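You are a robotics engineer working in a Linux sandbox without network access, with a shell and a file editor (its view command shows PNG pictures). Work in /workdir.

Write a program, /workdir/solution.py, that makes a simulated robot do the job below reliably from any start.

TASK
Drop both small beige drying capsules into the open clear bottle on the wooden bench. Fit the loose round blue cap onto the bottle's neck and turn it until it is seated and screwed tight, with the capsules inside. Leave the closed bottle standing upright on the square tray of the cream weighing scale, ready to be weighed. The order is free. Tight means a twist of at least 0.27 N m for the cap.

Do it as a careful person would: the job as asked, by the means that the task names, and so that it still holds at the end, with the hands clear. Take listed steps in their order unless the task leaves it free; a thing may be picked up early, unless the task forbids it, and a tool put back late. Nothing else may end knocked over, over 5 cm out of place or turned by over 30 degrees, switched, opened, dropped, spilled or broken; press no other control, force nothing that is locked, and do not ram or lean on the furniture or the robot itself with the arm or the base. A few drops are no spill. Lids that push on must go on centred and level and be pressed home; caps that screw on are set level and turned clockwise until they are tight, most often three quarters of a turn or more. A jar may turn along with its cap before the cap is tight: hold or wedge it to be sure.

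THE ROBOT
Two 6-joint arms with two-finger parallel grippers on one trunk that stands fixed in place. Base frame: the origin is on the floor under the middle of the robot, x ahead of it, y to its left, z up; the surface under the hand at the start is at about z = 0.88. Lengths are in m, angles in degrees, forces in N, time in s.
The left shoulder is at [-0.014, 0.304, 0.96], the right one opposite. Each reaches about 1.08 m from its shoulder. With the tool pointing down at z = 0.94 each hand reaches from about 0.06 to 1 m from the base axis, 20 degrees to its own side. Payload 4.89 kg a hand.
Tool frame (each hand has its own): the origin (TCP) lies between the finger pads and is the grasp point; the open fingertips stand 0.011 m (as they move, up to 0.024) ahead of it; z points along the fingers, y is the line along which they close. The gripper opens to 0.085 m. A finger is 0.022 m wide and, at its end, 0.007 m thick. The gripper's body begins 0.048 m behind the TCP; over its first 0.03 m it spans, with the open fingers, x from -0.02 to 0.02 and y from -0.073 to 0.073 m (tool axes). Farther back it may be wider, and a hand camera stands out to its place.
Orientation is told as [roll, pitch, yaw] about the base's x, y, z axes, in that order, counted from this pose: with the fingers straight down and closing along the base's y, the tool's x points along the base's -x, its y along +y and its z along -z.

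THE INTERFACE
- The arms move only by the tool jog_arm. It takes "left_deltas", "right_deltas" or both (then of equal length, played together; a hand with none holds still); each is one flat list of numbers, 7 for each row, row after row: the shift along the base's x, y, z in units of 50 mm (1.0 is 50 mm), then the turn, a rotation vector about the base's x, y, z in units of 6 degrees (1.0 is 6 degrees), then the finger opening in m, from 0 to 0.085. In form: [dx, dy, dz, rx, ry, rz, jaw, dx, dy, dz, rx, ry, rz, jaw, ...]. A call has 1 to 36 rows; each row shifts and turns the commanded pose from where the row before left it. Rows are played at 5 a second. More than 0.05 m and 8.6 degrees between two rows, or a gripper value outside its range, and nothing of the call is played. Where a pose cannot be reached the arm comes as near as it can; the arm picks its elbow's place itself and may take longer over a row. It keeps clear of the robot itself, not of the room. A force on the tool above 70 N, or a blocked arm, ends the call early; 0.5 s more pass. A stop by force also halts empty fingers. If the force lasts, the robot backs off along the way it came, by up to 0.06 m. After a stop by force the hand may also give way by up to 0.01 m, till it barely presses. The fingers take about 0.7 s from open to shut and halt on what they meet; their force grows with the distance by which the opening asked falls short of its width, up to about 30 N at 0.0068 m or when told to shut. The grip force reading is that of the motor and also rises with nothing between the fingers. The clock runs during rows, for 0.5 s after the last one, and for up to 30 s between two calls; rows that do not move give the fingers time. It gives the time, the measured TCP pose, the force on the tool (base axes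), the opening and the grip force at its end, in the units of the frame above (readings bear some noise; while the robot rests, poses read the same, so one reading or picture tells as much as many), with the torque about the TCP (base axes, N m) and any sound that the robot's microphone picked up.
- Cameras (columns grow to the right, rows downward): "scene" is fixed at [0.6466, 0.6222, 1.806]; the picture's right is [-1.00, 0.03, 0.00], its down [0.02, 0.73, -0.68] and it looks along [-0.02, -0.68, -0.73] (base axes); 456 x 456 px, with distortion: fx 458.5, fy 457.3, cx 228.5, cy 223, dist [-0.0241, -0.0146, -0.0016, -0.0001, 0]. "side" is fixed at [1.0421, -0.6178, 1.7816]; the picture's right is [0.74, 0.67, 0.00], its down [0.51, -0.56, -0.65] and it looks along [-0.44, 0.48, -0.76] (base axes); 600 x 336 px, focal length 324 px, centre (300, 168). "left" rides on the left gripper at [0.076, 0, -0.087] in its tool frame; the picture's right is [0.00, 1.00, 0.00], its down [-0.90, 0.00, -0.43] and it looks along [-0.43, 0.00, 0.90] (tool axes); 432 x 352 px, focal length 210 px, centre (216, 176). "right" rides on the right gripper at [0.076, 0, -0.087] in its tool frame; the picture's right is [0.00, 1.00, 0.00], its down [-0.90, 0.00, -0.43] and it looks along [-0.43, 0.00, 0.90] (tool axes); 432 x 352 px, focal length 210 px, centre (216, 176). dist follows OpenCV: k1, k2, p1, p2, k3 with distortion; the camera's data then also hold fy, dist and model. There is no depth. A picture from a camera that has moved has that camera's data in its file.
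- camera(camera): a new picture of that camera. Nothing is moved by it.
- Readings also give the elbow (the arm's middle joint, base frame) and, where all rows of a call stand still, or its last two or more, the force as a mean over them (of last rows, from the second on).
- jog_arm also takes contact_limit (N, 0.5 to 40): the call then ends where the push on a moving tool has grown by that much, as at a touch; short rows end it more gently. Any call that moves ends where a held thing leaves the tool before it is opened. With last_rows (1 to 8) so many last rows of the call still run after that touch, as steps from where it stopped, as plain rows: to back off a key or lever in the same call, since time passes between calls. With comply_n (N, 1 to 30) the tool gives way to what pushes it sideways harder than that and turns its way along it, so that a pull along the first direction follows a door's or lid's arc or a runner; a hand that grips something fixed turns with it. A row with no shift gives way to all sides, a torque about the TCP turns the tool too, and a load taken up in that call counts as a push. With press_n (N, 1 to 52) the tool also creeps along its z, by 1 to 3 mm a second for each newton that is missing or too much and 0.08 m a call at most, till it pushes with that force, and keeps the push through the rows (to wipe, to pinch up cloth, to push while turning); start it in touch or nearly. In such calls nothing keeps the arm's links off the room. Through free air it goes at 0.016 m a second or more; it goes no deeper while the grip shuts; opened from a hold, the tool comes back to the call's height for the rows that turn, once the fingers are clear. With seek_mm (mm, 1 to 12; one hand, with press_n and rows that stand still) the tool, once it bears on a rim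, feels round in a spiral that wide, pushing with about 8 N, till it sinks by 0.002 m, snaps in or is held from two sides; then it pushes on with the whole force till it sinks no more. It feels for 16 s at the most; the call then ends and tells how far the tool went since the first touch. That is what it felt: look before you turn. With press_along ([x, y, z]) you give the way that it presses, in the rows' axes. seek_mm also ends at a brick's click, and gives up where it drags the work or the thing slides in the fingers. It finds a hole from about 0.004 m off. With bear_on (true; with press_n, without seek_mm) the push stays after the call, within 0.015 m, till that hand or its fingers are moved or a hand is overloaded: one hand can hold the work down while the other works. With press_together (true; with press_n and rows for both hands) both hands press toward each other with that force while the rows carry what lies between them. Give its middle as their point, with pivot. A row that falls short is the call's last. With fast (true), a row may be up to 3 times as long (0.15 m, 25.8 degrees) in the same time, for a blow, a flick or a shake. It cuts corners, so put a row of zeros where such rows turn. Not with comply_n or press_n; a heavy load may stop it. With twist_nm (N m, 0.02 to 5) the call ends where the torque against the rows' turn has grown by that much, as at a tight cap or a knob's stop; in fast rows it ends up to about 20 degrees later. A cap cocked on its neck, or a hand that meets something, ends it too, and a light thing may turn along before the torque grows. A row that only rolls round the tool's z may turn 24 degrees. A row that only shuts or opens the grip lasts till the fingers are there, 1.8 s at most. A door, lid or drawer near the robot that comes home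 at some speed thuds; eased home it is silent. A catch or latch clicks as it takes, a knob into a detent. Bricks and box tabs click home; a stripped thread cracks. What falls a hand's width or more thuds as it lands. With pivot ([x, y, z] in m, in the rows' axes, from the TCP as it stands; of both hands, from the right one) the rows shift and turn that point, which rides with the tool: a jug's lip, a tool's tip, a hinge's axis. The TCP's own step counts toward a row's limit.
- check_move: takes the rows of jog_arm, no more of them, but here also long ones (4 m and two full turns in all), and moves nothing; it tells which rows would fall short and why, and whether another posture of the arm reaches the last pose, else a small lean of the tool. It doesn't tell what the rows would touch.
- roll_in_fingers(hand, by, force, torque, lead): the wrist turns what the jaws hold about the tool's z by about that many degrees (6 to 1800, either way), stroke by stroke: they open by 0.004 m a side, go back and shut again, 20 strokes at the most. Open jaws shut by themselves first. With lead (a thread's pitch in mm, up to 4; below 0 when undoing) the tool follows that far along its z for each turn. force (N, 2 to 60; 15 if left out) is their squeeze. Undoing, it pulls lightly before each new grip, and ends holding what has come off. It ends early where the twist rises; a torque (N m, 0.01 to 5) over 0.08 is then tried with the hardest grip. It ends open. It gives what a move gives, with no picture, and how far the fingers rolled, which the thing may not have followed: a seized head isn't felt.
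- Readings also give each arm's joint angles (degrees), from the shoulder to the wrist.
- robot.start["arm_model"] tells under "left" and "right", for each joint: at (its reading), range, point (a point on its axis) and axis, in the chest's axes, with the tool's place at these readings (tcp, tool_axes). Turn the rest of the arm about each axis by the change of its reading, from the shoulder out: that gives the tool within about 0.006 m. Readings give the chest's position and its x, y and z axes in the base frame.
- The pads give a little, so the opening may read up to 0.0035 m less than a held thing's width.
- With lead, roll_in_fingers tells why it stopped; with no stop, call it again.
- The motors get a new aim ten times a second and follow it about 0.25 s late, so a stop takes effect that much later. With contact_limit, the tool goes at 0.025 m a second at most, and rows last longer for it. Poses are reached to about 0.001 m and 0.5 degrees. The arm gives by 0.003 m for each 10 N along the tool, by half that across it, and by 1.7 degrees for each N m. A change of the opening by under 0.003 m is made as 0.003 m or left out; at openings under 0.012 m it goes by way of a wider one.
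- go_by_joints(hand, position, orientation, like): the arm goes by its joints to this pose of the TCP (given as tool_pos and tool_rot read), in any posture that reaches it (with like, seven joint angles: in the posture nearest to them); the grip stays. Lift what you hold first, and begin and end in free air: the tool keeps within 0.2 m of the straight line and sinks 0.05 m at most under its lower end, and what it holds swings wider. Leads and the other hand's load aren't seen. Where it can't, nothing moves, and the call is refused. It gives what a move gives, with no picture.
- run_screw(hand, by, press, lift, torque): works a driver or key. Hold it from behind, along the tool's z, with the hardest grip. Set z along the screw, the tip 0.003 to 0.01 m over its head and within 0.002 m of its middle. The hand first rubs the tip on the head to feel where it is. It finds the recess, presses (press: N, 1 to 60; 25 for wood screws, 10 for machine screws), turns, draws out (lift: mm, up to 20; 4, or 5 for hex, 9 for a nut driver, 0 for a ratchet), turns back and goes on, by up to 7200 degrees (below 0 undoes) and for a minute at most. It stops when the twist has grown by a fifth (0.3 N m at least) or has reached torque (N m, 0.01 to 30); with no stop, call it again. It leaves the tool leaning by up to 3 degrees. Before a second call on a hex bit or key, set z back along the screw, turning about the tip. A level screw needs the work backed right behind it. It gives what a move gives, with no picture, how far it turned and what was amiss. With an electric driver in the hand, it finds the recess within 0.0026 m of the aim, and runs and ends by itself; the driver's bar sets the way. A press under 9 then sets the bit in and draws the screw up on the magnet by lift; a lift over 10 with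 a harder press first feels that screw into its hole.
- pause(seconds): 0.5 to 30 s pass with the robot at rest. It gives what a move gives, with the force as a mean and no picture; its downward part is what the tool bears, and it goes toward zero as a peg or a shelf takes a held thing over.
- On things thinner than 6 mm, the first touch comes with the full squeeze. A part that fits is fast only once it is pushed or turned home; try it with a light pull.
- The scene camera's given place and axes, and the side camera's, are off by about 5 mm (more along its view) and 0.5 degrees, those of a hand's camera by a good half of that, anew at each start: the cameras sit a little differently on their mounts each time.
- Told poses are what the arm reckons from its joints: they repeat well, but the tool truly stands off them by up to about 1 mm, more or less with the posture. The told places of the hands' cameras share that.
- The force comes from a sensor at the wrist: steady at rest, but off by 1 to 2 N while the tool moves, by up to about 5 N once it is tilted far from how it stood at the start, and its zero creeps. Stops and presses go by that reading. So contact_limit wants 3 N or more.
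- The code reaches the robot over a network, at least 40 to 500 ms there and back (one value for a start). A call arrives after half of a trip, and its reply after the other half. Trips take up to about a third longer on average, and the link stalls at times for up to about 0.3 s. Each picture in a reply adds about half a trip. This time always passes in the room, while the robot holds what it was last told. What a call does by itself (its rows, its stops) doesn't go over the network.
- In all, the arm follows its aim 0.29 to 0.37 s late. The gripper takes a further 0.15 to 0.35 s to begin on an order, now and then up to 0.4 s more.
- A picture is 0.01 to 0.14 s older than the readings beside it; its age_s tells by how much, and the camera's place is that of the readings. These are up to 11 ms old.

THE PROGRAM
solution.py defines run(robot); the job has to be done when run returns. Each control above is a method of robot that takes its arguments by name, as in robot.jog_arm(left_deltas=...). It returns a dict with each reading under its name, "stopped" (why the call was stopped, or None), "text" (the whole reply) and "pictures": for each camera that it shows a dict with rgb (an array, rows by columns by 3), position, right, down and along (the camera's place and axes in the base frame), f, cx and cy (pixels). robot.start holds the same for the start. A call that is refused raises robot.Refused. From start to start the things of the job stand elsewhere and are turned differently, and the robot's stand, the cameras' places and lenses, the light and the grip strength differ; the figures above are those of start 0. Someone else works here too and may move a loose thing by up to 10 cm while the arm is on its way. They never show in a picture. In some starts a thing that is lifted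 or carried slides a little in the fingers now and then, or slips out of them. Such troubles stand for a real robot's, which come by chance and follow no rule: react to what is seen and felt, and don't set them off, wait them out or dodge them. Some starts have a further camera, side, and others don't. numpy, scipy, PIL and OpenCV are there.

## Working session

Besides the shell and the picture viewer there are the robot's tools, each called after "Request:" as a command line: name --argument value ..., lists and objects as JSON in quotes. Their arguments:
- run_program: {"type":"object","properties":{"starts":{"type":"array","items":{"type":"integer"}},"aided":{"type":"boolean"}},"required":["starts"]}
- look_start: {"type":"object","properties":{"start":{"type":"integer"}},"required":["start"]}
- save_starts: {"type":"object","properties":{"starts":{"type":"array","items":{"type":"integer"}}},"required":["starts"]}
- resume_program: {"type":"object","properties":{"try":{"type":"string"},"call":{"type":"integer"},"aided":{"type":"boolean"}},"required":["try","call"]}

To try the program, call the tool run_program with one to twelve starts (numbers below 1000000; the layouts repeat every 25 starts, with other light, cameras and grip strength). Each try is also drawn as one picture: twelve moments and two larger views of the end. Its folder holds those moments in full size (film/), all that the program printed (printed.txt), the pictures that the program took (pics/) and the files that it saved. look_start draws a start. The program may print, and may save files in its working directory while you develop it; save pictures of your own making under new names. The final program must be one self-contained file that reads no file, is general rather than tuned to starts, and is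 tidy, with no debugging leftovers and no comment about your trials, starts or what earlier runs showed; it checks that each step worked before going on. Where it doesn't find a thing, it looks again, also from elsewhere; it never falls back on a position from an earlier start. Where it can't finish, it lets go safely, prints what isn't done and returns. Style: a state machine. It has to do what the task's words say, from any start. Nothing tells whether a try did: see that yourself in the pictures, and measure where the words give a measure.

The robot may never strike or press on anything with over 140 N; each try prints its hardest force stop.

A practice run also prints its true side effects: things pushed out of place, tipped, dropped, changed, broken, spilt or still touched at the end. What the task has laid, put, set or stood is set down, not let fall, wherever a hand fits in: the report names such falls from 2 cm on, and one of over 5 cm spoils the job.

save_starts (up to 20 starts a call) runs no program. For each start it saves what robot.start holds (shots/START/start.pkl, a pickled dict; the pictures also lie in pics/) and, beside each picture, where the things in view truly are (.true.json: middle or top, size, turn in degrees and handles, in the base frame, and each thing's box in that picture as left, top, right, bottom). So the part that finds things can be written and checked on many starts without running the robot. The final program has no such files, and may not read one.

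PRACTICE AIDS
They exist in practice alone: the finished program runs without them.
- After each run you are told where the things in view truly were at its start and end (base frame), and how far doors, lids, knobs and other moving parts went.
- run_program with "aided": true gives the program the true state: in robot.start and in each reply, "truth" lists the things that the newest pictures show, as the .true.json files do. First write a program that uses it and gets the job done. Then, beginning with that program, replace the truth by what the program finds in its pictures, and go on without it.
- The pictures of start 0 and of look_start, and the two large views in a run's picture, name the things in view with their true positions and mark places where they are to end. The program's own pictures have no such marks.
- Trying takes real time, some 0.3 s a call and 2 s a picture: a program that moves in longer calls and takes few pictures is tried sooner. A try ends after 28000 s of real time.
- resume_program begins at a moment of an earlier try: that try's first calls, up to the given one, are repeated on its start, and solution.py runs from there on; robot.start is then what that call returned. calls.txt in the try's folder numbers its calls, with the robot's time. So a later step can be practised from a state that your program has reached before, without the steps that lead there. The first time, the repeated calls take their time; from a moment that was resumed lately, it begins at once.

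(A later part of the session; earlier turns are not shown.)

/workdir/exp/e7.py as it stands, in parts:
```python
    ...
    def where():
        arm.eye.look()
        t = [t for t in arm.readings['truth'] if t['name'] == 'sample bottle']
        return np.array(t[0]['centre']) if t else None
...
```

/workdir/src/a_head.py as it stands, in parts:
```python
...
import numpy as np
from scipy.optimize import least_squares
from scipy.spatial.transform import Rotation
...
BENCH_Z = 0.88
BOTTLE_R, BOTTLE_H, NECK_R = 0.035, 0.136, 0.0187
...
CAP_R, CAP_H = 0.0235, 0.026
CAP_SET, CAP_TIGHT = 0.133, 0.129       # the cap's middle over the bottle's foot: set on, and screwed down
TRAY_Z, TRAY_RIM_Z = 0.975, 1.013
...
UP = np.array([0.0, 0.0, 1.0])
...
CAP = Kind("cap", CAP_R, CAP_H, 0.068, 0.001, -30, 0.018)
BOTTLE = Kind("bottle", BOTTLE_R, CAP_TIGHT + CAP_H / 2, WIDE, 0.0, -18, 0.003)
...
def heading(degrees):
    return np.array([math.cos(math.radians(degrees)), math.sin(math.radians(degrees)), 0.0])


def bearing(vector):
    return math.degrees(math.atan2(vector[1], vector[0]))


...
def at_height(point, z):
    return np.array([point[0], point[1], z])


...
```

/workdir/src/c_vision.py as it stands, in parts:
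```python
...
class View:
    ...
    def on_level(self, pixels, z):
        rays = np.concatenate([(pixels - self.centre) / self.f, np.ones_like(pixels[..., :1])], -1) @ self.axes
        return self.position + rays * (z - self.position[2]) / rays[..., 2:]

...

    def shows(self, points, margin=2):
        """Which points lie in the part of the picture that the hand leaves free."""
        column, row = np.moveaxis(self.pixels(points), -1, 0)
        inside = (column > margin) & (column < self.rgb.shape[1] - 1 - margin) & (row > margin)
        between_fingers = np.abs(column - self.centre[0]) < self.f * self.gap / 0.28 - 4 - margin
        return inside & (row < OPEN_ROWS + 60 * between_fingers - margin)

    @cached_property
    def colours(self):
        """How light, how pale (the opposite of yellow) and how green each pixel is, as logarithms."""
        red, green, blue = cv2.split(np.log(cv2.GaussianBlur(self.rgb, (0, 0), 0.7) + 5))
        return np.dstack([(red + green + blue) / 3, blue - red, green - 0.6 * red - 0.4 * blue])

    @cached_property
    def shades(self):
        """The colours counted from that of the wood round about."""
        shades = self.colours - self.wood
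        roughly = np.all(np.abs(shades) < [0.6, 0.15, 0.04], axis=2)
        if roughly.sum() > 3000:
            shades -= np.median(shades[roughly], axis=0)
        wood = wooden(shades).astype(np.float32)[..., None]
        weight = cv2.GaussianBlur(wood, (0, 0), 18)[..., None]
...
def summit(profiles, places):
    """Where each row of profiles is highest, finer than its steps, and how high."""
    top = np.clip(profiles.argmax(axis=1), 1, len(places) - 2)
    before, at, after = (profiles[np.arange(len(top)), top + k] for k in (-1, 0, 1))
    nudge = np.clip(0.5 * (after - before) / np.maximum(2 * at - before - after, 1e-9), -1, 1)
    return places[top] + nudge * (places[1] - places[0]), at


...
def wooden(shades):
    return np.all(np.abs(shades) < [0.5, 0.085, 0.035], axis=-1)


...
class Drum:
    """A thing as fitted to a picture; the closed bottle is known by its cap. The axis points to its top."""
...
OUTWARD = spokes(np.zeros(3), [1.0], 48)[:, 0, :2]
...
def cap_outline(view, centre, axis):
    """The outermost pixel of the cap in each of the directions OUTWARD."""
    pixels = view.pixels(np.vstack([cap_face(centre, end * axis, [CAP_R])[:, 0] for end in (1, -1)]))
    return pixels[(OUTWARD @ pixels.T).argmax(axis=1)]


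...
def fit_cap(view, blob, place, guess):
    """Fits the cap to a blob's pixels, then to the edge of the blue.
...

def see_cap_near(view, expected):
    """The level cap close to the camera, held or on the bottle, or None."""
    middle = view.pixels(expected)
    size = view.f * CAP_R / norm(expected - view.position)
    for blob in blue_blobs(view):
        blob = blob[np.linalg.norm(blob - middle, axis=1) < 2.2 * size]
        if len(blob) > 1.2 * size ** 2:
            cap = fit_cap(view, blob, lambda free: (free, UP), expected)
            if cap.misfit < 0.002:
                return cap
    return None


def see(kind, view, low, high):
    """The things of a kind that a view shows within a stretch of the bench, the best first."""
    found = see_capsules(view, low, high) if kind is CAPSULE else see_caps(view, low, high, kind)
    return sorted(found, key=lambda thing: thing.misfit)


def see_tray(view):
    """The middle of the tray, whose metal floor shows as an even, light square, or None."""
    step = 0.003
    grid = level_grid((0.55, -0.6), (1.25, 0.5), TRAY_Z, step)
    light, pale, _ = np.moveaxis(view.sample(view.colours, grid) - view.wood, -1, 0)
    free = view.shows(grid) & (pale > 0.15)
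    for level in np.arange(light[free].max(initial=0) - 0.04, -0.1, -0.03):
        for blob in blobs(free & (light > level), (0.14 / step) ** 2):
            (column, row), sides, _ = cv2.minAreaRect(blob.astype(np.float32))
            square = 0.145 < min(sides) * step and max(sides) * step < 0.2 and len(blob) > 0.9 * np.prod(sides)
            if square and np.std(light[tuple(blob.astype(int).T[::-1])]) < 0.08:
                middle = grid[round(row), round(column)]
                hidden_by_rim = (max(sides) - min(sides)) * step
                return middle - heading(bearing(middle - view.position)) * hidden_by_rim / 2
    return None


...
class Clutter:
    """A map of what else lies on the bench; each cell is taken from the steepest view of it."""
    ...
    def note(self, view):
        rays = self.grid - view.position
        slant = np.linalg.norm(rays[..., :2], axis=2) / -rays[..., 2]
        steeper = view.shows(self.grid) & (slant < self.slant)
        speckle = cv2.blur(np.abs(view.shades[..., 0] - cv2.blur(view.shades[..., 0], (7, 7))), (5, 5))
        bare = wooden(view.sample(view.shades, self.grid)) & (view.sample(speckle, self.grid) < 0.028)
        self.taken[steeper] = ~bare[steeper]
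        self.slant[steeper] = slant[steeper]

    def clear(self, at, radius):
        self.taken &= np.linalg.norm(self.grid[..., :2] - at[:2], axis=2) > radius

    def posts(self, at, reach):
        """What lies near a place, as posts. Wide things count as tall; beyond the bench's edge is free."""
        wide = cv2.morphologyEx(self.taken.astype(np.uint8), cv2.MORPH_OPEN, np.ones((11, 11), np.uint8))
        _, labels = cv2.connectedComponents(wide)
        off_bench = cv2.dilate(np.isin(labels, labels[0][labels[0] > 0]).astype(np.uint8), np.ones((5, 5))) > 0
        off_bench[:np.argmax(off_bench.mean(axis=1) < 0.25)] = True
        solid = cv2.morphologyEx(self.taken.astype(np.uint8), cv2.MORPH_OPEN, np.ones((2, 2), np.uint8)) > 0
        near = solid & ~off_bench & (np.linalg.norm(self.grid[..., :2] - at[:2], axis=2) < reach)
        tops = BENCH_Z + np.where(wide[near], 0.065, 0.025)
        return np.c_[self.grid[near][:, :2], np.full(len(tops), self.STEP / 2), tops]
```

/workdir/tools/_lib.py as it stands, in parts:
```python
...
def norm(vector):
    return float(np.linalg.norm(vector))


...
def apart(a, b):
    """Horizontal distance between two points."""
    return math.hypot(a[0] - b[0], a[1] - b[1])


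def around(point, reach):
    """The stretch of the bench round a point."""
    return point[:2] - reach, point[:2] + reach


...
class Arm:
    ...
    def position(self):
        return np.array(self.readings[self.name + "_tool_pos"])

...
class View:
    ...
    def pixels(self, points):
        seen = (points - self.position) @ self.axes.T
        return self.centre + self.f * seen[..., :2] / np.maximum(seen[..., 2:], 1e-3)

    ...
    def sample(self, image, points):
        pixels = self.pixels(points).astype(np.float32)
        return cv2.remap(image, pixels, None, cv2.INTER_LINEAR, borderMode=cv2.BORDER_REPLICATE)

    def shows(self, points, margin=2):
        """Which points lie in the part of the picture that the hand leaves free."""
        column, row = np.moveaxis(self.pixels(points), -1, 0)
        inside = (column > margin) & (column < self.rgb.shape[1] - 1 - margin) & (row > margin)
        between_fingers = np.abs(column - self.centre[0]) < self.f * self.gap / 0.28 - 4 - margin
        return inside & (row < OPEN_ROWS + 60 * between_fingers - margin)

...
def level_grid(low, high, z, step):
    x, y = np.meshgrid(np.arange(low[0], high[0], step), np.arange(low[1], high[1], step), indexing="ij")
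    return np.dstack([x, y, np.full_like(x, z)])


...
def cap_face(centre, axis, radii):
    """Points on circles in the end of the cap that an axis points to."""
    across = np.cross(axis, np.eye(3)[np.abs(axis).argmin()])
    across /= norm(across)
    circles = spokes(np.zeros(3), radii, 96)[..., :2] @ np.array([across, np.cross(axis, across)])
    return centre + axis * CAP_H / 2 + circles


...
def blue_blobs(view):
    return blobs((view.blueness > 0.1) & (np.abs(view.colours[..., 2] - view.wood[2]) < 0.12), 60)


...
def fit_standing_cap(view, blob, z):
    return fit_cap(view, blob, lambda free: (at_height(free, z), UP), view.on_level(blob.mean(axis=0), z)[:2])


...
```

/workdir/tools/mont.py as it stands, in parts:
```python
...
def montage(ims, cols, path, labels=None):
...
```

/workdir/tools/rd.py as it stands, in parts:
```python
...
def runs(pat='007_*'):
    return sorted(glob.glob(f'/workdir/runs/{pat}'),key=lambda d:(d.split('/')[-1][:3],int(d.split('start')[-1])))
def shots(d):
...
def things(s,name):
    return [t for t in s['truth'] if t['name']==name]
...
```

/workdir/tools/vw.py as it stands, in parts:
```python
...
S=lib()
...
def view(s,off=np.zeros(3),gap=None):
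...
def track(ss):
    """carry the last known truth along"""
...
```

```bash
cd /workdir; cat exp/rec.py exp/dev.py exp/e6.py; cat tools/rd.py tools/vw.py tools/evcap.py tools/tl.py tools/mont.py
```

```text
class Recorder:
    """Development only: logs every call."""
    def __init__(self, robot):
        self._r, self.start, self.Refused, self.log, self.tag = robot, robot.start, robot.Refused, [], ''
        self._add('start', {}, robot.start)
    def _add(self, name, kw, rep):
        self.log.append(dict(call=name, tag=self.tag, kw={k: (v if not k.endswith('deltas') else np.reshape(v, (-1, 7))) for k, v in kw.items()},
                             rep={k: (v if k != 'pictures' else {c: {a: b for a, b in p.items() if a != 'rgb'} for c, p in v.items()}) for k, v in rep.items()}))
    def __getattr__(self, name):
        def call(**kw):
            try:
                rep = getattr(self._r, name)(**kw)
            except self.Refused as e:
                self._add(name, kw, {'refused': str(e)})
                raise
            self._add(name, kw, rep)
            return rep
        return call
    def save(self):
        import pickle
        pickle.dump(self.log, open('rec.pkl', 'wb'))


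def run(robot):
    import time, sys
    rec = Recorder(robot)
    job = Job(rec)
    inner = job.next_state
    rec.states = []
    def tagged(state):
        method = getattr(job, state.name.lower())
        def call():
            rec.states.append(state.name.lower())
            return method()
        setattr(job, state.name.lower(), call)
    for state in State:
        if state is not State.DONE:
            tagged(state)
    add = rec._add
    def _add(name, kw, rep):
        f, names = sys._getframe(), []
        while f:
            if isinstance(f.f_locals.get('self'), Job): names.append(f.f_code.co_name)
            f = f.f_back
        rec.tag = '/'.join(reversed(names[:-1]))
        add(name, kw, rep)
        rec.log[-1]['job'] = dict(bottle=job.bottle, off={a.name: a.eye.offset.copy() for a in job.arms},
                                  load={a.name: a.load and dict(vars(a.load)) for a in job.arms}, inside=job.inside, tray=job.tray)
    rec._add = _add
    try:
        DEV(job) if 'DEV' in globals() else job.run()
    finally:
        rec.save()
        print(' '.join(s[:4] + s[s.find('_'):][:5] * ('_' in s) for s in rec.states), 'cpu %.0f' % time.process_time())


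def DEV(job):
    """data: dropped capsules, cap on its side and upside down"""
    def truth(name):
        return [t for t in job.left.readings.get('truth', []) if t['name'] == name]
    job.survey()
    arm = job.left
    job.sight_bottle(arm)
    places = []
    for capsule in list(job.capsules):
        a = min(job.arms, key=lambda a: apart(a.chain.base, capsule.at))
        job.pick(a, CAPSULE, capsule.at, [0])
        a.move(a.pose.lifted_to(CLEAR_Z))
        a.release(0.05)
        a.call('pause', seconds=3)
        a.eye.look()
        t = [np.array(t['centre']) for t in truth('desiccant capsule')]
        places.append(min(t, key=lambda p: apart(p, capsule.at), default=capsule.at))
    def views(place, tag, yaws=()):
        a = min(job.arms, key=lambda a: apart(a.chain.base, place))
        job.use(a)
        f = facing(a, place)
        for yaw, z, looks in [(f, 1.18, LOOKS), (f, CLEAR_Z, LOOKS), (f + 60, CLEAR_Z, LOOKS), (f - 60, CLEAR_Z, LOOKS)] + [(y, CLEAR_Z, LOOKS[2:]) for y in yaws]:
            pose = vantage(a, place, yaw, z, looks)
            if pose:
                a.travel(pose, opening=0.06)
                a.eye.look()
    for place in places:
        views(place, 'capsule')
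    job.use(arm)
    cap = job.inspect(arm, CAP, job.cap.at)
    at = cap.at
    free = [p for p in job.free_places(at, 0.07)[0] + [at] if apart(p, job.bottle) > 0.13]
    posts = bottle_posts(job.bottle) + [(*p[:2], 0.015, 0.91) for p in places]
    best = None
    for p in free:
        for turn in (0, 20, -20, 40, -40, 60, -60):
            poses = [Pose(at_height(p, BENCH_Z + 0.013), facing(arm, p) + turn, t).backed(0.018) for t in (-30, 15, 60)]
            if min(clearance(q, 0.068, posts) for q in poses) > 0.015 and arm.reaches(*poses, *(q.lifted_to(CLEAR_Z) for q in poses)):
                best = (p, poses[0].yaw); break
        if best: break
    if not best:
        print('no place'); return
    p, yaw = best
    print('place', p, yaw)
    job.pick(arm, CAP, at, [0])
    arm.travel(arm.bearing_load(at_height(p, BENCH_Z + 0.025), yaw))
    arm.feel(-0.03 * UP, 4, 0.002); arm.release(0.068)
    arm.move(arm.pose.lifted_to(CLEAR_Z))
    for step, (h1, h2, y1) in enumerate(((0.013, 0.0235, yaw), (0.0235, 0.013, yaw))):
        g = Pose(at_height(p, BENCH_Z + h1), y1, -30).backed(0.018)
        arm.travel(g.shifted(0.05 * UP), opening=0.068)
        arm.eye.look()
        job.close_in(arm, g)
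        arm.take('cap', 0.047, at_height(p, BENCH_Z + h1), 60)
        arm.move(arm.pose.shifted(0.05 * UP))
        arm.move(arm.bearing_load(at_height(p, BENCH_Z + h2 + 0.015), yaw))
        arm.feel(-0.03 * UP, 4, 0.002)
        print('down', arm.position + arm.axes @ arm.load.place)
        arm.release(0.068)
        arm.move(arm.pose.lifted_to(CLEAR_Z))
        arm.move(replace(arm.pose, tilt=0))
        views(at_height(p, BENCH_Z + h2), 'cap', (yaw, yaw + 20, yaw + 150, yaw - 150) if step == 0 else ())
        t = truth('cap')
        print(t and (t[0]['centre'], t[0].get('tilt')))
        if t: p = np.array(t[0]['centre'])
        job.use(arm)
    job.empty_surveys = 0
    for a, pose in job.survey_poses():
        job.use(a); a.travel(pose, opening=WIDE); a.eye.look()
"""Recorded pictures with tags, tool poses and truth."""
import pickle, glob, os, sys, json, numpy as np, cv2
sys.path.insert(0,'/workdir/tools')
from mont import montage
def lib(*parts):
    src=''.join(open(f'/workdir/src/{p}').read() for p in sorted(os.listdir('/workdir/src')) if p.endswith('.py') and (not parts or p[0] in parts))
    open('/workdir/tools/_lib.py','w').write(src)
    import importlib, _lib
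    return importlib.reload(_lib)
def runs(pat='007_*'):
    return sorted(glob.glob(f'/workdir/runs/{pat}'),key=lambda d:(d.split('/')[-1][:3],int(d.split('start')[-1])))
def shots(d):
    log=pickle.load(open(d+'/rec.pkl','rb'))
    fs=[f for f in sorted(glob.glob(d+'/pics/*.png')) if not os.path.basename(f).startswith('000')]
    rd=dict(log[0]['rep']); out=[]; k=0; known={}
    for cam,p in log[0]['rep']['pictures'].items():
        out.append(dict(tag='start',cam=cam,pic=dict(p),file=f'{d}/pics/000_{cam}.png',rd=dict(rd),truth=rd.get('truth',[]),run=d))
    for e in log[1:]:
        if e['call']=='camera':
            cam=e['kw']['camera']
            if k>=len(fs): break
            f=fs[k]; k+=1
            assert f.endswith(cam+'.png'),(f,cam)
            out.append(dict(tag=e['tag'],cam=cam,pic=dict(e['rep']['pictures'][cam]),file=f,rd=dict(rd),truth=e['rep'].get('truth',[]),run=d))
        else: rd.update(e['rep'])
    for s in out:
        s['name']=d.split('start')[-1]+':'+os.path.basename(s['file'])[:5]
    return out
def rgb(s):
    if 'rgb' not in s['pic']: s['pic']['rgb']=cv2.imread(s['file'])[...,::-1].copy()
    return s['pic']['rgb']
def things(s,name):
    return [t for t in s['truth'] if t['name']==name]
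def allshots(tags=None,pat='007_*',cam=None):
    return [s for d in runs(pat) for s in shots(d) if (tags is None or s['tag'] in tags) and (cam is None or s['cam']==cam)]
from rd import *
S=lib()
_wood={}
def view(s,off=np.zeros(3),gap=None):
    rgb(s); h=s['cam']; r,t,y=s['rd'][h+'_tool_rot']
    if gap is None: gap=s['rd'][h+'_grip_width'] if abs(s['rd'][h+'_gripper_force'])<8 else 0
    v=S.View(s['pic'],np.array(s['rd'][h+'_tool_pos']),S.tool_axes(y,t,r),off,gap)
    key=(s['run'],h)
    if key not in _wood:
        s0=[x for x in shots(s['run']) if x['cam']==h][0]; rgb(s0); r,t,y=s0['rd'][h+'_tool_rot']
        v0=S.View(s0['pic'],np.array(s0['rd'][h+'_tool_pos']),S.tool_axes(y,t,r),off,0)
        b=S.level_grid(S.WORK_LOW+0.1,S.WORK_HIGH-0.1,S.BENCH_Z,0.004); _wood[key]=np.median(v0.sample(v0.colours,b)[v0.shows(b)],axis=0)
    v.wood=_wood[key]
    return v
def track(ss):
    """carry the last known truth along"""
    known={}
    for s in ss:
        for n in ('sample bottle','cap','counting scale dish'):
            t=things(s,n)
            if t: known[n]=t[0]
        s['known']=dict(known)
    return ss
def everything(pat='007_*'):
    return [s for d in runs(pat) for s in track(shots(d)) if s['cam'] in('left','right')]
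import sys; sys.path.insert(0,'/workdir/tools')
from vw import *
import time, collections
from multiprocessing import Pool
def work(d):
    out=[]
    for s in track(shots(d)):
        if s['cam'] not in('left','right') or s['tag']=='start': continue
        h=s['cam']
        if abs(s['rd'][h+'_gripper_force'])>8 or s['rd'][h+'_tool_rot'][1]>50: continue
        t=things(s,'cap')
        z=s['known']['cap']['centre'][2] if 'cap' in s['known'] else 0.893
        b=s['known'].get('sample bottle')
        closed=b is not None and 'cap' in s['known'] and np.linalg.norm(np.array(b['centre'])-s['known']['cap']['centre'])<0.065
        if not closed and z>0.91: continue
        v=view(s); t0=time.time()
        kind=S.BOTTLE if closed else S.CAP
        f=S.see(kind,v,S.WORK_LOW,S.WORK_HIGH+[0.25*closed,0]); dt=time.time()-t0
        c=np.array(s['known']['cap']['centre']) if 'cap' in s['known'] else None
        tilt=s['known']['cap'].get('tilt',0) if c is not None else 0
        vis=bool(t) and bool(v.shows(c,15))
        tp=[x for x in f if c is not None and S.apart(x.at,c)<0.015]
        for x in f:
            if not any(x is y for y in tp): out.append(('FP',kind.name,s['name'],x.at.round(3),x.axis.round(1),round(x.misfit*1e3,2)))
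        if vis and not tp: out.append(('MISS',kind.name,s['name'],c,tilt))
        for x in tp:
            u,e=S.unevenness(v,x); cos=abs(e@(v.position-x.at))/S.norm(v.position-x.at)
            ang=None
            if closed and tilt>45:
                a=c-b['centre']; ang=(S.bearing(x.axis)-S.bearing(a)+180)%360-180
            out.append(('TP',kind.name,s['name'],tilt,x.axis.round(2),round(x.misfit*1e3,2),round(float(u),2),round(cos,2),round(S.norm(v.position-x.at),2),round(S.apart(x.at,c)*1e3,1),ang,dt))
    return out
if __name__=='__main__':
    with Pool(4) as p: R=[x for o in p.map(work,[d for pat in sys.argv[1:] for d in runs(pat)]) for x in o]
    pickle.dump(R,open('/tmp/evcap.pkl','wb'))
    print(collections.Counter(r[:2] for r in R))
    for r in [r for r in R if r[0]!='TP'][:25]: print(*r)
"""tl.py RUN TAGPREFIX[,..] : timeline of calls"""
import sys,pickle,numpy as np
np.set_printoptions(precision=1,suppress=True,linewidth=220)
log=pickle.load(open(f'/workdir/runs/{sys.argv[1]}/rec.pkl','rb'))
sel=sys.argv[2].split(',') if len(sys.argv)>2 else ['']
rd=dict(log[0]['rep'])
for i,e in enumerate(log[1:],1):
    r=e['rep']; rd.update(r)
    if sel[0][:1].isdigit():
        if not int(sel[0])<=i<=int(sel[1]): continue
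    elif not any(e['tag'].startswith(s) for s in sel): continue
    kw=e['kw']; h=kw.get('camera') or kw.get('hand') or ('left' if 'left_deltas' in kw else 'right')
    opt={k:v for k,v in kw.items() if not k.endswith('deltas') and k not in('camera','pivot','hand','like','position','orientation')}
    ld=e.get('job',{}).get('load',{}).get(h)
    if e['call']=='camera':
        T=[(t['name'][:7],np.array(t['centre'])*1e3) for t in r.get('truth',[]) if t['name'] in('cap','sample bottle') or 'desic' in t['name'] or 'capsul' in t['name']]
        print(i,e['tag'][-34:],'CAM',h[0],*[f'{n}{c}' for n,c in T])
    else:
        print(i,e['tag'][-34:],h[0],opt or '',np.array(rd[h+'_tool_pos'])*1e3,np.array(rd[h+'_tool_rot']),'w%.1f'%(rd[h+'_grip_width']*1e3),'F',np.array(rd[h+'_contact_force']),'Tz%.2f'%rd[h+'_torque'][2],ld['place']*1e3 if ld else '',(r.get('stopped') or r.get('refused') or '')[:90])
import sys; sys.path.insert(0,'/workdir/tools')
from ds import *
import cv2
def montage(ims, cols, path, labels=None):
    h=max(i.shape[0] for i in ims); w=max(i.shape[1] for i in ims)
    rows=(len(ims)+cols-1)//cols
    M=np.zeros((rows*h,cols*w,3),np.uint8)
    for k,i in enumerate(ims):
        i=np.ascontiguousarray(i).copy()
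        if i.ndim==2: i=np.dstack([i]*3)
        if labels: cv2.putText(i,str(labels[k]),(3,14),cv2.FONT_HERSHEY_SIMPLEX,0.5,(255,255,0),1)
        M[(k//cols)*h:(k//cols)*h+i.shape[0],(k%cols)*w:(k%cols)*w+i.shape[1]]=i
    cv2.imwrite(path,M[...,::-1])
```

```bash
cd /workdir; sed -n 1,25p exp/src_v1/d_plan.py; diff <(sed -n '/^def see_capsules/,/^def see_tray/p' exp/src_v1/c_vision.py) /dev/null | head -90
```

```text
# ---------------------------------------------------------------- choosing poses

@dataclass(frozen=True)
class Kind:
    """A small round thing that is taken from above."""

    name: str
    radius: float
    height: float
    opening: float      # of the fingers, on the way to it
    lead: float         # how far above its middle the pads take it
    see: object


CAPSULE = Kind("capsule", CAPSULE_R, CAPSULE_H, 0.045, 0.006, see_capsules)
CAP = Kind("cap", CAP_R, CAP_H, 0.068, 0.001, see_caps)

PAD_AHEAD = 0.013                               # from the TCP to the part of the pads that grips
STAND_OFF = 0.07                                # from here the holding hand goes in at the bottle
LOOKS = ((0, 14), (-15, 28), (-30, 42))         # the hand's tilt, and the slant at which it then sees a thing
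SIDE_REST = Pose(np.array([0.56, -0.45, 1.16]), 180, HOLD_TILT)


1,110d0
< def see_capsules(view, low, high):
<     """Capsules that stand within a stretch of the bench, the best first."""
<     found = []
<     for spot in beige_spots(view, low, high):
<         disc = trace_disc(view, spot)
<         top = view.sample(view.shades, spokes(disc.at, [0.0, 0.002, 0.004, 0.006], 12)).reshape(-1, 3)
<         (light, pale, _), unevenness = top.mean(axis=0), top.std(axis=0)
<         sized = disc.quality > 0.8 and 0.94 < disc.radius / CAPSULE_R < 1.12
<         if sized and light > -0.02 and 0.12 < pale < 0.35 and np.all(unevenness < [0.06, 0.02, 0.02]):
<             found.append(Drum(disc.at - UP * CAPSULE_H / 2, UP, 0.002 * (1 - disc.quality), view))
<     return sorted(found, key=lambda capsule: capsule.misfit)
< 
< 
< @dataclass
< class Drum:
<     """A cylinder as fitted to its outline in a picture; misfit is in m."""
< 
<     at: np.ndarray
<     axis: np.ndarray
<     misfit: float
<     view: View
< 
< 
< OUTWARD = spokes(np.zeros(3), [1.0], 48)[:, 0, :2]
< 
< 
< def drum_outline(view, centre, axis, radius, height):
<     """The outermost pixel of a cylinder in each of the directions OUTWARD."""
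<     across = np.cross(axis, np.eye(3)[np.abs(axis).argmin()])
<     across /= norm(across)
<     rim = spokes(np.zeros(3), [radius], 96)[:, 0, :2] @ np.array([across, np.cross(axis, across)])
<     pixels = view.pixels(centre + np.vstack([rim + axis * height / 2, rim - axis * height / 2]))
<     return pixels[(OUTWARD @ pixels.T).argmax(axis=1)]
< 
< 
< def fit_drum(view, contrast, blob, place, guess, size):
<     """Fits a cylinder to a blob's pixels, then to the edge of a map that is higher on it than round it.
< 
<     place turns the free numbers (all in m) into the cylinder's centre and axis.
<     """
<     def outline(free):
<         return drum_outline(view, *place(free), *size)
< 
<     def misses(free):
<         return (np.sum(outline(free) * OUTWARD, axis=1) - extent)[usable]
< 
<     def inside(pixels):
<         return np.all((pixels > 3) & (pixels < np.array(contrast.shape[::-1]) - 4), axis=1)
< 
<     def fit(start, loss):
<         return least_squares(misses, start, loss=loss, f_scale=0.5, x_scale=0.01).x
< 
<     outermost = blob[(OUTWARD @ blob.T).argmax(axis=1)]
<     extent, usable = np.sum(outermost * OUTWARD, axis=1) + 0.5, inside(outermost)
<     if usable.sum() < 20:
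<         return None
<     free, steps = fit(fit(np.array(guess, dtype=float), "soft_l1"), "cauchy"), np.arange(-3, 3.1, 0.25)
<     off = np.sort(np.abs(misses(free)))[:round(0.8 * usable.sum())].mean()
<     for _ in range(2):
<         edge = outline(free)
<         across = (edge[:, None] + OUTWARD[:, None] * steps[:, None]).astype(np.float32)
<         profiles = cv2.remap(contrast, across, None, cv2.INTER_LINEAR, borderMode=cv2.BORDER_REPLICATE)
<         extent = np.sum(edge * OUTWARD, axis=1) + summit(-np.gradient(profiles, axis=1), steps)[0]
<         free = fit(free, "cauchy")
<     centre, axis = place(free)
<     return Drum(centre, axis, off * norm(centre - view.position) / view.f, view)
< 
< 
< def blobs(mask, least):
<     """The pixels (column, row) of each patch of a mask, the largest first."""
<     mask = cv2.morphologyEx(mask.astype(np.uint8), cv2.MORPH_OPEN, np.ones((3, 3), np.uint8))
<     count, labels, stats, _ = cv2.connectedComponentsWithStats(mask, connectivity=4)
<     large = sorted((i for i in range(1, count) if stats[i, 4] >= least), key=lambda i: -stats[i, 4])
<     return [np.argwhere(labels == i)[:, ::-1].astype(float) for i in large[:8]]
< 
< 
< def blue_blobs(view):
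<     return blobs((view.blueness > 0.1) & (np.abs(view.colours[..., 2] - view.wood[2]) < 0.12), 60)
< 
< 
< def fit_cap(view, blob, place, guess):
<     return fit_drum(view, view.blueness, blob, place, guess, (CAP_R, CAP_H))
< 
< 
< def see_caps(view, low, high):
<     """Caps that lie within a stretch of the bench, the best first."""
<     found, z = [], BENCH_Z + CAP_H / 2
<     for blob in blue_blobs(view):
<         spot = view.on_level(blob.mean(axis=0), z)
```

```bash
cd /workdir; ls runs/009_start12 | head; python3 tools/tl.py 009_start12 carry | cut -c1-200; python3 tools/tl.py 009_start8 carry | cut -c1-200;  python3 tools/tl.py 009_start10 carry | cut -c1-200; cat > /tmp/m.py <<'E'
import sys; sys.path.insert(0,'/workdir/tools')
from vw import *
ims=[];L=[]
for d in ('009_start8','009_start12'):
    ss=track(shots('/workdir/runs/'+d)); n=0
    for s in ss:
        b=things(s,'sample bottle')
        if s['cam'] in('left','right') and b and b[0].get('tilt',0)>45:
            v=view(s); c=np.array(b[0]['centre'])
            if not v.shows(c,30): continue
            slant=S.apart(v.position,c)/(v.position[2]-c[2])
            if slant>0.7 or n>=9: continue
            n+=1
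            g=S.level_grid(*S.around(c,0.11),0.915,0.001)
            ims.append(v.sample(v.rgb,g)[::-1,::-1].astype(np.uint8)); L.append(s['name']+' %.1f'%slant)
montage(ims,6,'view/a.png',L)
E
python3 /tmp/m.py
```

```text
calls.txt
film
film.png
pics
printed.txt
rec.pkl
solution.py
112 carry_bottle/park l  [ 360.   500.6 1200.1] [0.  0.  0.2] w58.9 F [ 0.4 -0.1  0. ] Tz0.01  
113 carry_bottle r  [660.1  53.6 953.6] [   1.4   77.9 -147.2] w69.6 F [-3.9 -6.  -5.2] Tz0.49 [-57.3  -0.   11. ] 
114 carry_bottle/follow_bottle CAM r desicca[663.  54. 915.] sample [659.  53. 963.] desicca[642.  53. 909.] cap[ 659.   53. 1024.]
115 carry_bottle r  [ 659.8   54.9 1109.8] [  -1.7   78.2 -149.3] w69.6 F [-3.4 -6.  -5.3] Tz0.53 [-60.6  -0.   11.7] 
116 carry_bottle/follow_bottle CAM r desicca[ 663.   56. 1071.] sample [ 659.   54. 1119.] desicca[ 642.   55. 1066.] cap[ 659.   54. 1180.]
117 carry_bottle r  [ 683.7  -92.  1110. ] [   1.2   78.  -159.2] w58.3 F [-3.8 -5.9 -1.2] Tz0.67 [-60.7  -0.   11.8] stopped in row 10 (right hand): the held thing left the tool; the commanded pose i
111 carry_bottle/park l  [ 360.4  499.6 1199.7] [-0.5  0.   0.4] w58.0 F [ 0.7 -0.7  0.2] Tz-0.01  
112 carry_bottle r  [365.1  60.2 953.5] [   0.2   78.2 -135. ] w68.9 F [ 2.1 -1.8 -5.8] Tz0.41 [-57.4   0.   12. ] 
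113 carry_bottle/follow_bottle CAM r desicca[349.  56. 943.] sample [365.  61. 963.] desicca[365.  59. 915.] cap[ 365.   61. 1023.]
114 carry_bottle r  [ 365.3   61.5 1104.7] [   0.2   78.1 -135. ] w58.5 F [ 1.6 -1.9 -2.8] Tz0.36 [-58.   -0.   12.1] stopped in row 10 (right hand): the held thing left the tool; the commanded pose i
119 carry_bottle/park l  [ 360.3  500.  1200. ] [ 0.2 -0.2 -0.1] w58.4 F [ 0.  -0.9 -0.3] Tz0.02  
120 carry_bottle r  [583.1 -64.4 952.5] [  -0.2   77.7 -160.3] w69.2 F [ 2.4 -3.  -4.2] Tz0.50 [-56.8   0.   12.7] 
121 carry_bottle/follow_bottle CAM r desicca[591. -77. 909.] sample [584. -64. 963.] desicca[575. -61. 916.] cap[ 584.  -64. 1023.]
122 carry_bottle r  [ 583.2  -63.8 1106.6] [  -0.2   78.2 -160.8] w69.2 F [ 2.  -3.1 -4.2] Tz0.49 [-56.7  -0.   12.7] 
123 carry_bottle/follow_bottle CAM r desicca[ 592.  -76. 1063.] sample [ 584.  -63. 1116.] desicca[ 575.  -60. 1070.] cap[ 583.  -63. 1177.]
124 carry_bottle r  [ 743.2 -243.4 1107. ] [  -0.3   77.7 -173.2] w69.2 F [ 1.4 -3.3 -3.8] Tz0.46 [-56.9   0.   12.7] 
125 carry_bottle/follow_bottle CAM r desicca[ 748. -257. 1063.] sample [ 744. -243. 1117.] desicca[ 736. -238. 1070.] cap[ 744. -243. 1177.]
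126 carry_bottle r  [ 961.7 -217.4 1105.5] [   1.6   78.1 -172. ] w69.2 F [ 1.7 -3.7 -3.8] Tz0.53 [-56.7  -0.   12.7] 
127 carry_bottle/follow_bottle CAM r desicca[ 967. -232. 1062.] sample [ 962. -217. 1115.] desicca[ 955. -213. 1069.] cap[ 962. -217. 1176.]
128 carry_bottle/set_down r  [ 962.4 -217.3 1048.1] [  -0.7   78.  -172.8] w69.2 F [ 1.9 -3.7 -3.4] Tz0.56 [-56.7  -0.   12.7] 
129 carry_bottle/set_down r {'contact_limit': 4} [ 962.3 -217.4 1034.7] [  -0.4   77.3 -172.4] w69.2 F [ 2.1 -3.1 -1.7] Tz0.46 [-56.7  -0.   12.7] stopped in row 10 (right hand): the force on the tool
130 carry_bottle/set_down r  [ 962.2 -217.5 1034.6] [  -1.1   77.8 -173.1] w85.2 F [ 2.2 -3.3  1.2] Tz0.49  
131 carry_bottle r  [ 865.2 -229.2 1055.6] [   0.6   78.1 -172.7] w85.2 F [ 2.3 -3.4 -1.3] Tz0.50  
132 carry_bottle CAM r desicca[ 966. -232.  988.] sample [ 962. -217. 1042.] desicca[ 953. -213.  995.] cap[ 962. -217. 1103.]
133 carry_bottle r  [ 784.9 -238.1 1135.4] [   0.6   78.1 -172.2] w85.2 F [ 2.1 -3.6 -1.2] Tz0.50  
```

View /workdir/view/a.png

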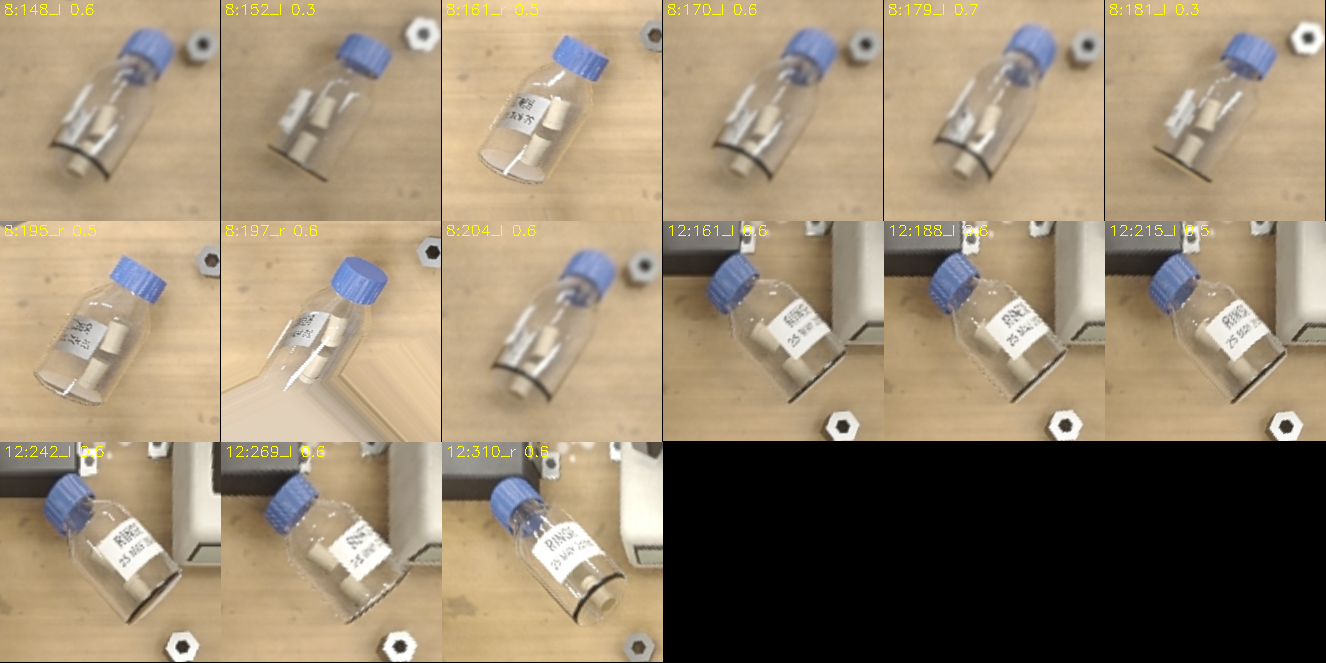

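```bash
cd /workdir; cat > /tmp/ev.py <<'E'
import sys; sys.path.insert(0,'/workdir/tools')
from vw import *
R=[]
for d in runs('007_*')+runs('009_*')+runs('010_*'):
    for s in track(shots(d)):
        if s['cam'] not in('left','right') or s['tag']=='start': continue
        h=s['cam']
        if abs(s['rd'][h+'_gripper_force'])>8 or s['rd'][h+'_tool_rot'][1]>50: continue
        t=things(s,'cap')
        if not t or t[0]['centre'][2]>0.9: continue
        c=np.array(t[0]['centre']); tilt=t[0].get('tilt',0)
        if 45<tilt<135: continue
        if S.norm(np.array(s['pic']['position'])-c)>0.36: continue
        v=view(s)
        if not v.shows(c,15): continue
        bl=[b for b in S.blue_blobs(v) if S.norm(b.mean(0)-v.pixels(c))<15]
        if not bl: continue
        cap=S.fit_standing_cap(v,bl[0],0.893)
        L=v.sample(v.colours,S.cap_face(cap.at,S.UP,S.CAP_R*np.linspace(0.1,0.9,9)))[...,0]
        u=np.ptp(np.percentile(L[:,:8],[5,95])); u2=np.ptp(np.percentile(L[:,:8],[2,98]))
        # fine structure: after removing a plane
        P=S.cap_face(cap.at,S.UP,S.CAP_R*np.linspace(0.1,0.9,9))[:,:8].reshape(-1,3)[:,:2]-cap.at[:2]
        A=np.c_[P,np.ones(len(P))]; r=L[:,:8].ravel()-A@np.linalg.lstsq(A,L[:,:8].ravel(),rcond=None)[0]
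        sl=np.degrees(np.arctan2(S.apart(v.position,c),v.position[2]-c[2]))
        R.append((tilt>90,s['name'],s['tag'][-14:],round(sl),round(S.norm(v.position-c),2),round(float(u),2),round(float(u2),2),round(float(np.ptp(np.percentile(r,[5,95]))),2),round(cap.misfit*1e3,1)))
up=[r for r in R if not r[0]]; dn=[r for r in R if r[0]]
print(len(up),np.percentile([r[5] for r in up],[50,90,99,100]),np.percentile([r[7] for r in up],[50,90,99,100]))
for r in sorted(up,key=lambda r:-r[5])[:8]: print(r)
for r in sorted(dn,key=lambda r:r[3]): print(r)
E
python3 /tmp/ev.py
```

```text
189 [0.06  0.132 0.596 0.7  ] [0.03   0.06   0.5824 0.74  ]
(False, '13:030_r', 'ttle/calibrate', 37, 0.31, 0.7, 0.83, 0.74, np.float64(1.6))
(False, '22:092_l', 'held', 25, 0.36, 0.64, 0.76, 0.58, np.float64(1.1))
(False, '22:084_l', 'watch', 25, 0.36, 0.59, 0.78, 0.52, np.float64(1.1))
(False, '24:029_r', 'ttle/calibrate', 38, 0.32, 0.57, 0.76, 0.6, np.float64(2.4))
(False, '22:082_l', 'watch', 25, 0.36, 0.55, 0.78, 0.49, np.float64(1.1))
(False, '22:108_l', 'cap near', 27, 0.16, 0.29, 0.43, 0.19, np.float64(0.1))
(False, '22:100_l', 'calib', 5, 0.28, 0.23, 0.26, 0.05, np.float64(0.2))
(False, '14:106_l', '_cap/pick/spot', 27, 0.16, 0.21, 0.23, 0.14, np.float64(0.7))
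(True, '9:128_l', 'k/inspect/spot', 14, 0.28, 0.54, 0.58, 0.36, np.float64(0.5))
(True, '1:151_l', '', 14, 0.28, 0.57, 0.62, 0.35, np.float64(0.4))
(True, '1:154_l', '', 14, 0.28, 0.34, 0.39, 0.33, np.float64(0.4))
(True, '1:156_l', '', 14, 0.28, 0.64, 0.69, 0.36, np.float64(0.4))
(True, '5:152_l', '', 14, 0.28, 0.51, 0.56, 0.35, np.float64(0.7))
(True, '5:154_l', '', 14, 0.28, 0.31, 0.35, 0.29, np.float64(0.6))
(True, '5:157_l', '', 14, 0.28, 0.62, 0.67, 0.36, np.float64(0.6))
(True, '10:151_l', '', 14, 0.28, 0.5, 0.57, 0.36, np.float64(0.6))
(True, '10:154_l', '', 14, 0.28, 0.34, 0.38, 0.32, np.float64(0.5))
(True, '10:156_l', '', 14, 0.28, 0.65, 0.69, 0.36, np.float64(0.6))
(True, '9:132_l', '_cap/pick/spot', 27, 0.16, 0.68, 0.76, 0.46, np.float64(0.4))
```

```bash
cd /workdir; python3 - <<'E'
import re
p='src/c_vision.py'; s=open(p).read()
a=s.index('def fit_cap(view, blob, place, guess):'); b=s.index('def see_cap_near(')
new='''def fit_cap(view, blob, place, guess, trusted=True):
    """Fits the cap to a blob's pixels, then to the edge of the blue, in the trusted ones of the directions OUTWARD.

    place turns the free numbers (all in m) into the cap's centre and axis.
    """
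    def outline(free):
        return cap_outline(view, *place(free))

    def misses(free):
        return (np.sum(outline(free) * OUTWARD, axis=1) - extent)[usable]

    def fit(start, loss):
        return least_squares(misses, start, loss=loss, f_scale=0.5, x_scale=0.01, max_nfev=30).x

    outermost = blob[(OUTWARD @ blob.T).argmax(axis=1)]
    extent = np.sum(outermost * OUTWARD, axis=1) + 0.5
    usable = trusted & np.all((outermost > 3) & (outermost < np.array(view.light.shape[::-1]) - 4), axis=1)
    if usable.sum() < 20:
        return Drum(CAP, *place(np.array(guess)), math.inf)
    free, steps = fit(fit(np.array(guess, dtype=float), "soft_l1"), "cauchy"), np.arange(-3, 3.1, 0.25)
    off = np.sort(np.abs(misses(free)))[:round(0.8 * usable.sum())].mean()
    for _ in range(2):
        edge = outline(free)
        across = (edge[:, None] + OUTWARD[:, None] * steps[:, None]).astype(np.float32)
        profiles = cv2.remap(view.blueness, across, None, cv2.INTER_LINEAR, borderMode=cv2.BORDER_REPLICATE)
        extent = np.sum(edge * OUTWARD, axis=1) + summit(-np.gradient(profiles, axis=1), steps)[0]
        free = fit(free, "cauchy")
    centre, axis = place(free)
    return Drum(CAP, centre, axis, off * norm(centre - view.position) / view.f)


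def fit_standing_cap(view, blob, spot, trusted=True):
    return fit_cap(view, blob, lambda free: (at_height(free, spot[2]), UP), spot[:2], trusted)


def fit_lying_cap(view, blob, spot, turns=(0, 60, 120), trusted=True):
    def place(free):
        return at_height(free, spot[2]), heading(math.degrees(free[2] / CAP_R))

    fits = [fit_cap(view, blob, place, [*spot[:2], CAP_R * math.radians(turn)], trusted) for turn in turns]
    return min(fits, key=lambda cap: cap.misfit)


def unevenness(view, centre, end):
    """How much the light differs over one end of the cap, apart from a steady slope; the hollow end is uneven."""
    face = cap_face(centre, end, CAP_R * np.linspace(0.1, 0.8, 8))
    light = view.sample(view.colours, face)[..., 0].ravel()
    places = np.c_[face.reshape(-1, 3) - centre, np.ones(len(light))]
    return np.ptp(np.percentile(light - places @ np.linalg.lstsq(places, light, rcond=1e-6)[0], [5, 95]))


def loose_cap(view, blob, like):
    """The cap that a blob shows. If it has been seen before, its attitude is taken to be the same."""
    spot = view.on_level(blob.mean(axis=0), BENCH_Z + CAP_H / 2)
    fits = [] if like and like.lying else [fit_standing_cap(view, blob, spot)]
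    if not fits or (not like and fits[0].misfit > 0.001):
        fits.append(fit_lying_cap(view, blob, view.on_level(blob.mean(axis=0), BENCH_Z + CAP_R)))
    cap = min(fits, key=lambda cap: cap.misfit + 0.001 * cap.lying)
    facing = (view.position - cap.at) @ cap.axis / norm(view.position - cap.at)
    if like and not (cap.lying and abs(facing) > 0.5):
        return replace(cap, axis=cap.axis * math.copysign(1, cap.axis @ like.axis))
    end = cap.axis * math.copysign(1, facing)
    return replace(cap, axis=end if unevenness(view, cap.at, end) < 0.21 else -end)


def see_caps(view, low, high, like=None):
    """The loose cap, upright or not, within a stretch of the bench."""
    spots = [(blob, view.on_level(blob.mean(axis=0), BENCH_Z + CAP_H / 2)) for blob in blue_blobs(view)]
    caps = [loose_cap(view, blob, like) for blob, spot in spots if within(spot, low, high) and view.shows(spot, 6)]
    return [cap for cap in caps if cap.misfit < 0.003]


def fallen_bottle(view, blob, spot, clutter):
    """The closed bottle on its side. Its body is where most shows, next to the cap, that was not there before."""
    turns = np.arange(0, 360, 4)
    along, across = np.meshgrid(np.arange(0.04, 0.126, 0.003), np.arange(-0.03, 0.031, 0.003))
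    bodies = np.array([spot - np.outer(along, heading(turn)) + np.outer(across, heading(turn + 90)) for turn in turns])
    marked = np.minimum(view.sample(view.speckle, bodies) / 0.06, 1) + ~wooden(view.sample(view.shades, bodies))
    new = ~clutter.covers(bodies) if spot[2] < TRAY_Z else True
    turn = turns[gaussian_filter1d(np.mean(marked * new * view.shows(bodies), axis=1), 2, mode="wrap").argmax()]
    to_neck = view.pixels(spot - CAP_H * heading(turn)) - view.pixels(spot)
    cap = fit_lying_cap(view, blob, spot, [turn], OUTWARD @ to_neck < 0.45 * norm(to_neck))
    return cap if cap.axis @ heading(turn) > 0.85 else replace(cap, misfit=math.inf)


def see_closed_bottles(view, low, high, tray, clutter):
    """The closed bottle, by its cap: standing or fallen, on the bench or in the tray."""
    found = []
    for blob in blue_blobs(view):
        for floor in (BENCH_Z, TRAY_Z):
            for lying in (False, True):
                spot = view.on_level(blob.mean(axis=0), floor + (BOTTLE_R if lying else CAP_TIGHT))
                in_tray = tray is not None and apart(spot, tray) < 0.1
                if within(spot, low, high) and view.shows(spot, 6) and in_tray == (floor == TRAY_Z):
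                    cap = fallen_bottle(view, blob, spot, clutter) if lying else fit_standing_cap(view, blob, spot)
                    found.append(replace(cap, kind=BOTTLE))
    return sorted((bottle for bottle in found if bottle.misfit < 0.002), key=lambda bottle: bottle.misfit)[:1]


'''
s=s[:a]+new+s[b:]
a=s.index('def see(kind, view'); b=s.index('def see_tray(')
s=s[:a]+s[b:]
s=s.replace('''        speckle = cv2.blur(np.abs(view.shades[..., 0] - cv2.blur(view.shades[..., 0], (7, 7))), (5, 5))
        bare = wooden(view.sample(view.shades, self.grid)) & (view.sample(speckle, self.grid) < 0.028)
''','''        bare = wooden(view.sample(view.shades, self.grid)) & (view.sample(view.speckle, self.grid) < 0.028)
''')
s=s.replace('''    @cached_property
    def blueness(self):''','''    @cached_property
    def speckle(self):
        """How much fine detail there is round each pixel; plain wood has little."""
        return cv2.blur(np.abs(self.shades[..., 0] - cv2.blur(self.shades[..., 0], (7, 7))), (5, 5))

    @cached_property
    def blueness(self):''')
s=s.replace('''    def posts(self, at, reach):''','''    def covers(self, points):
        cells = np.rint((points[..., :2] - self.grid[0, 0, :2]) / self.STEP).astype(int)
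        return self.taken[tuple(np.moveaxis(np.clip(cells, 0, np.array(self.taken.shape) - 1), -1, 0))]

    def posts(self, at, reach):''')
s=s.replace('''        """What lies near a place, as posts. Wide things count as tall; beyond the bench's edge is free."""''','''        """What lies near a place, as posts. The wider a thing, the taller it counts; beyond the bench is free."""''')
s=s.replace('''        tops = BENCH_Z + np.where(wide[near], 0.065, 0.025)
''','''        inward = cv2.distanceTransform(wide, cv2.DIST_L2, 3)[near] * self.STEP
        tops = BENCH_Z + np.where(wide[near], np.clip(2 * inward, 0.065, 0.16), 0.025)
''')
open(p,'w').write(s)
p='src/a_head.py'; s=open(p).read()
s=s.replace('from scipy.optimize','from scipy.ndimage import gaussian_filter1d\nfrom scipy.optimize')
s=s.rstrip('\n')+'''


def within(point, low, high):
    return bool(np.all(point[:2] > low) and np.all(point[:2] < high))
'''
open(p,'w').write(s)
E
cat > /tmp/ev.py <<'E'
import sys; sys.path.insert(0,'/workdir/tools')
from vw import *
import time
for d in runs('009_start8')+runs('009_start12'):
    C=S.Clutter(); ss=track(shots(d)); first=True; tray=None; n=0
    for s in ss:
        if s['cam'] not in('left','right') or s['tag']=='start': continue
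        if s['tag'].startswith('survey') and first: C.note(view(s))
        elif first:
            first=False
            for t in ss[0]['truth']+[x for q in ss[:10] for x in q['truth']]:
                r={'sample bottle':0.065,'cap':0.042,'desiccant capsule':0.028}.get(t['name'])
                if r: C.clear(np.array(t['centre']),r)
        b=things(s,'sample bottle')
        if not(b and b[0].get('tilt',0)>45): continue
        v=view(s); c=np.array(s['known']['cap']['centre']); ax=c-b[0]['centre']; t0=time.time()
        f=S.see_closed_bottles(v,S.WORK_LOW,S.WORK_HIGH+[0.25,0],np.array(s['known']['counting scale dish']['centre']),C)
        vis=bool(v.shows(c,10)); sl=np.degrees(np.arctan2(S.apart(v.position,c),v.position[2]-c[2]))
        side=(S.bearing(v.position-c)-S.bearing(ax)+180)%360-180
        n+=1
        if (vis or f) and sl<50 and n<45: print(s['name'],'slant %d side %d'%(sl,side),[(x.lying,round(x.misfit*1e3,1),round(S.apart(x.at,c)*1e3,1),round(S.apart(x.middle,b[0]['centre'])*1e3,1),round((S.bearing(x.axis)-S.bearing(ax)+180)%360-180)) for x in f],'%.1fs'%(time.time()-t0))
E
python3 /tmp/ev.py | sed 's/np.float64//g; s/np.True_/T/g; s/np.False_/F/g'
```

```text
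Traceback (most recent call last):
  File "/tmp/ev.py", line 17, in <module>
    f=S.see_closed_bottles(v,S.WORK_LOW,S.WORK_HIGH+[0.25,0],np.array(s['known']['counting scale dish']['centre']),C)
                                                                      ~~~~~~~~~~~~~~~~~~~~~~~~~~~~~~~~~^^^^^^^^^^
KeyError: 'centre'
```

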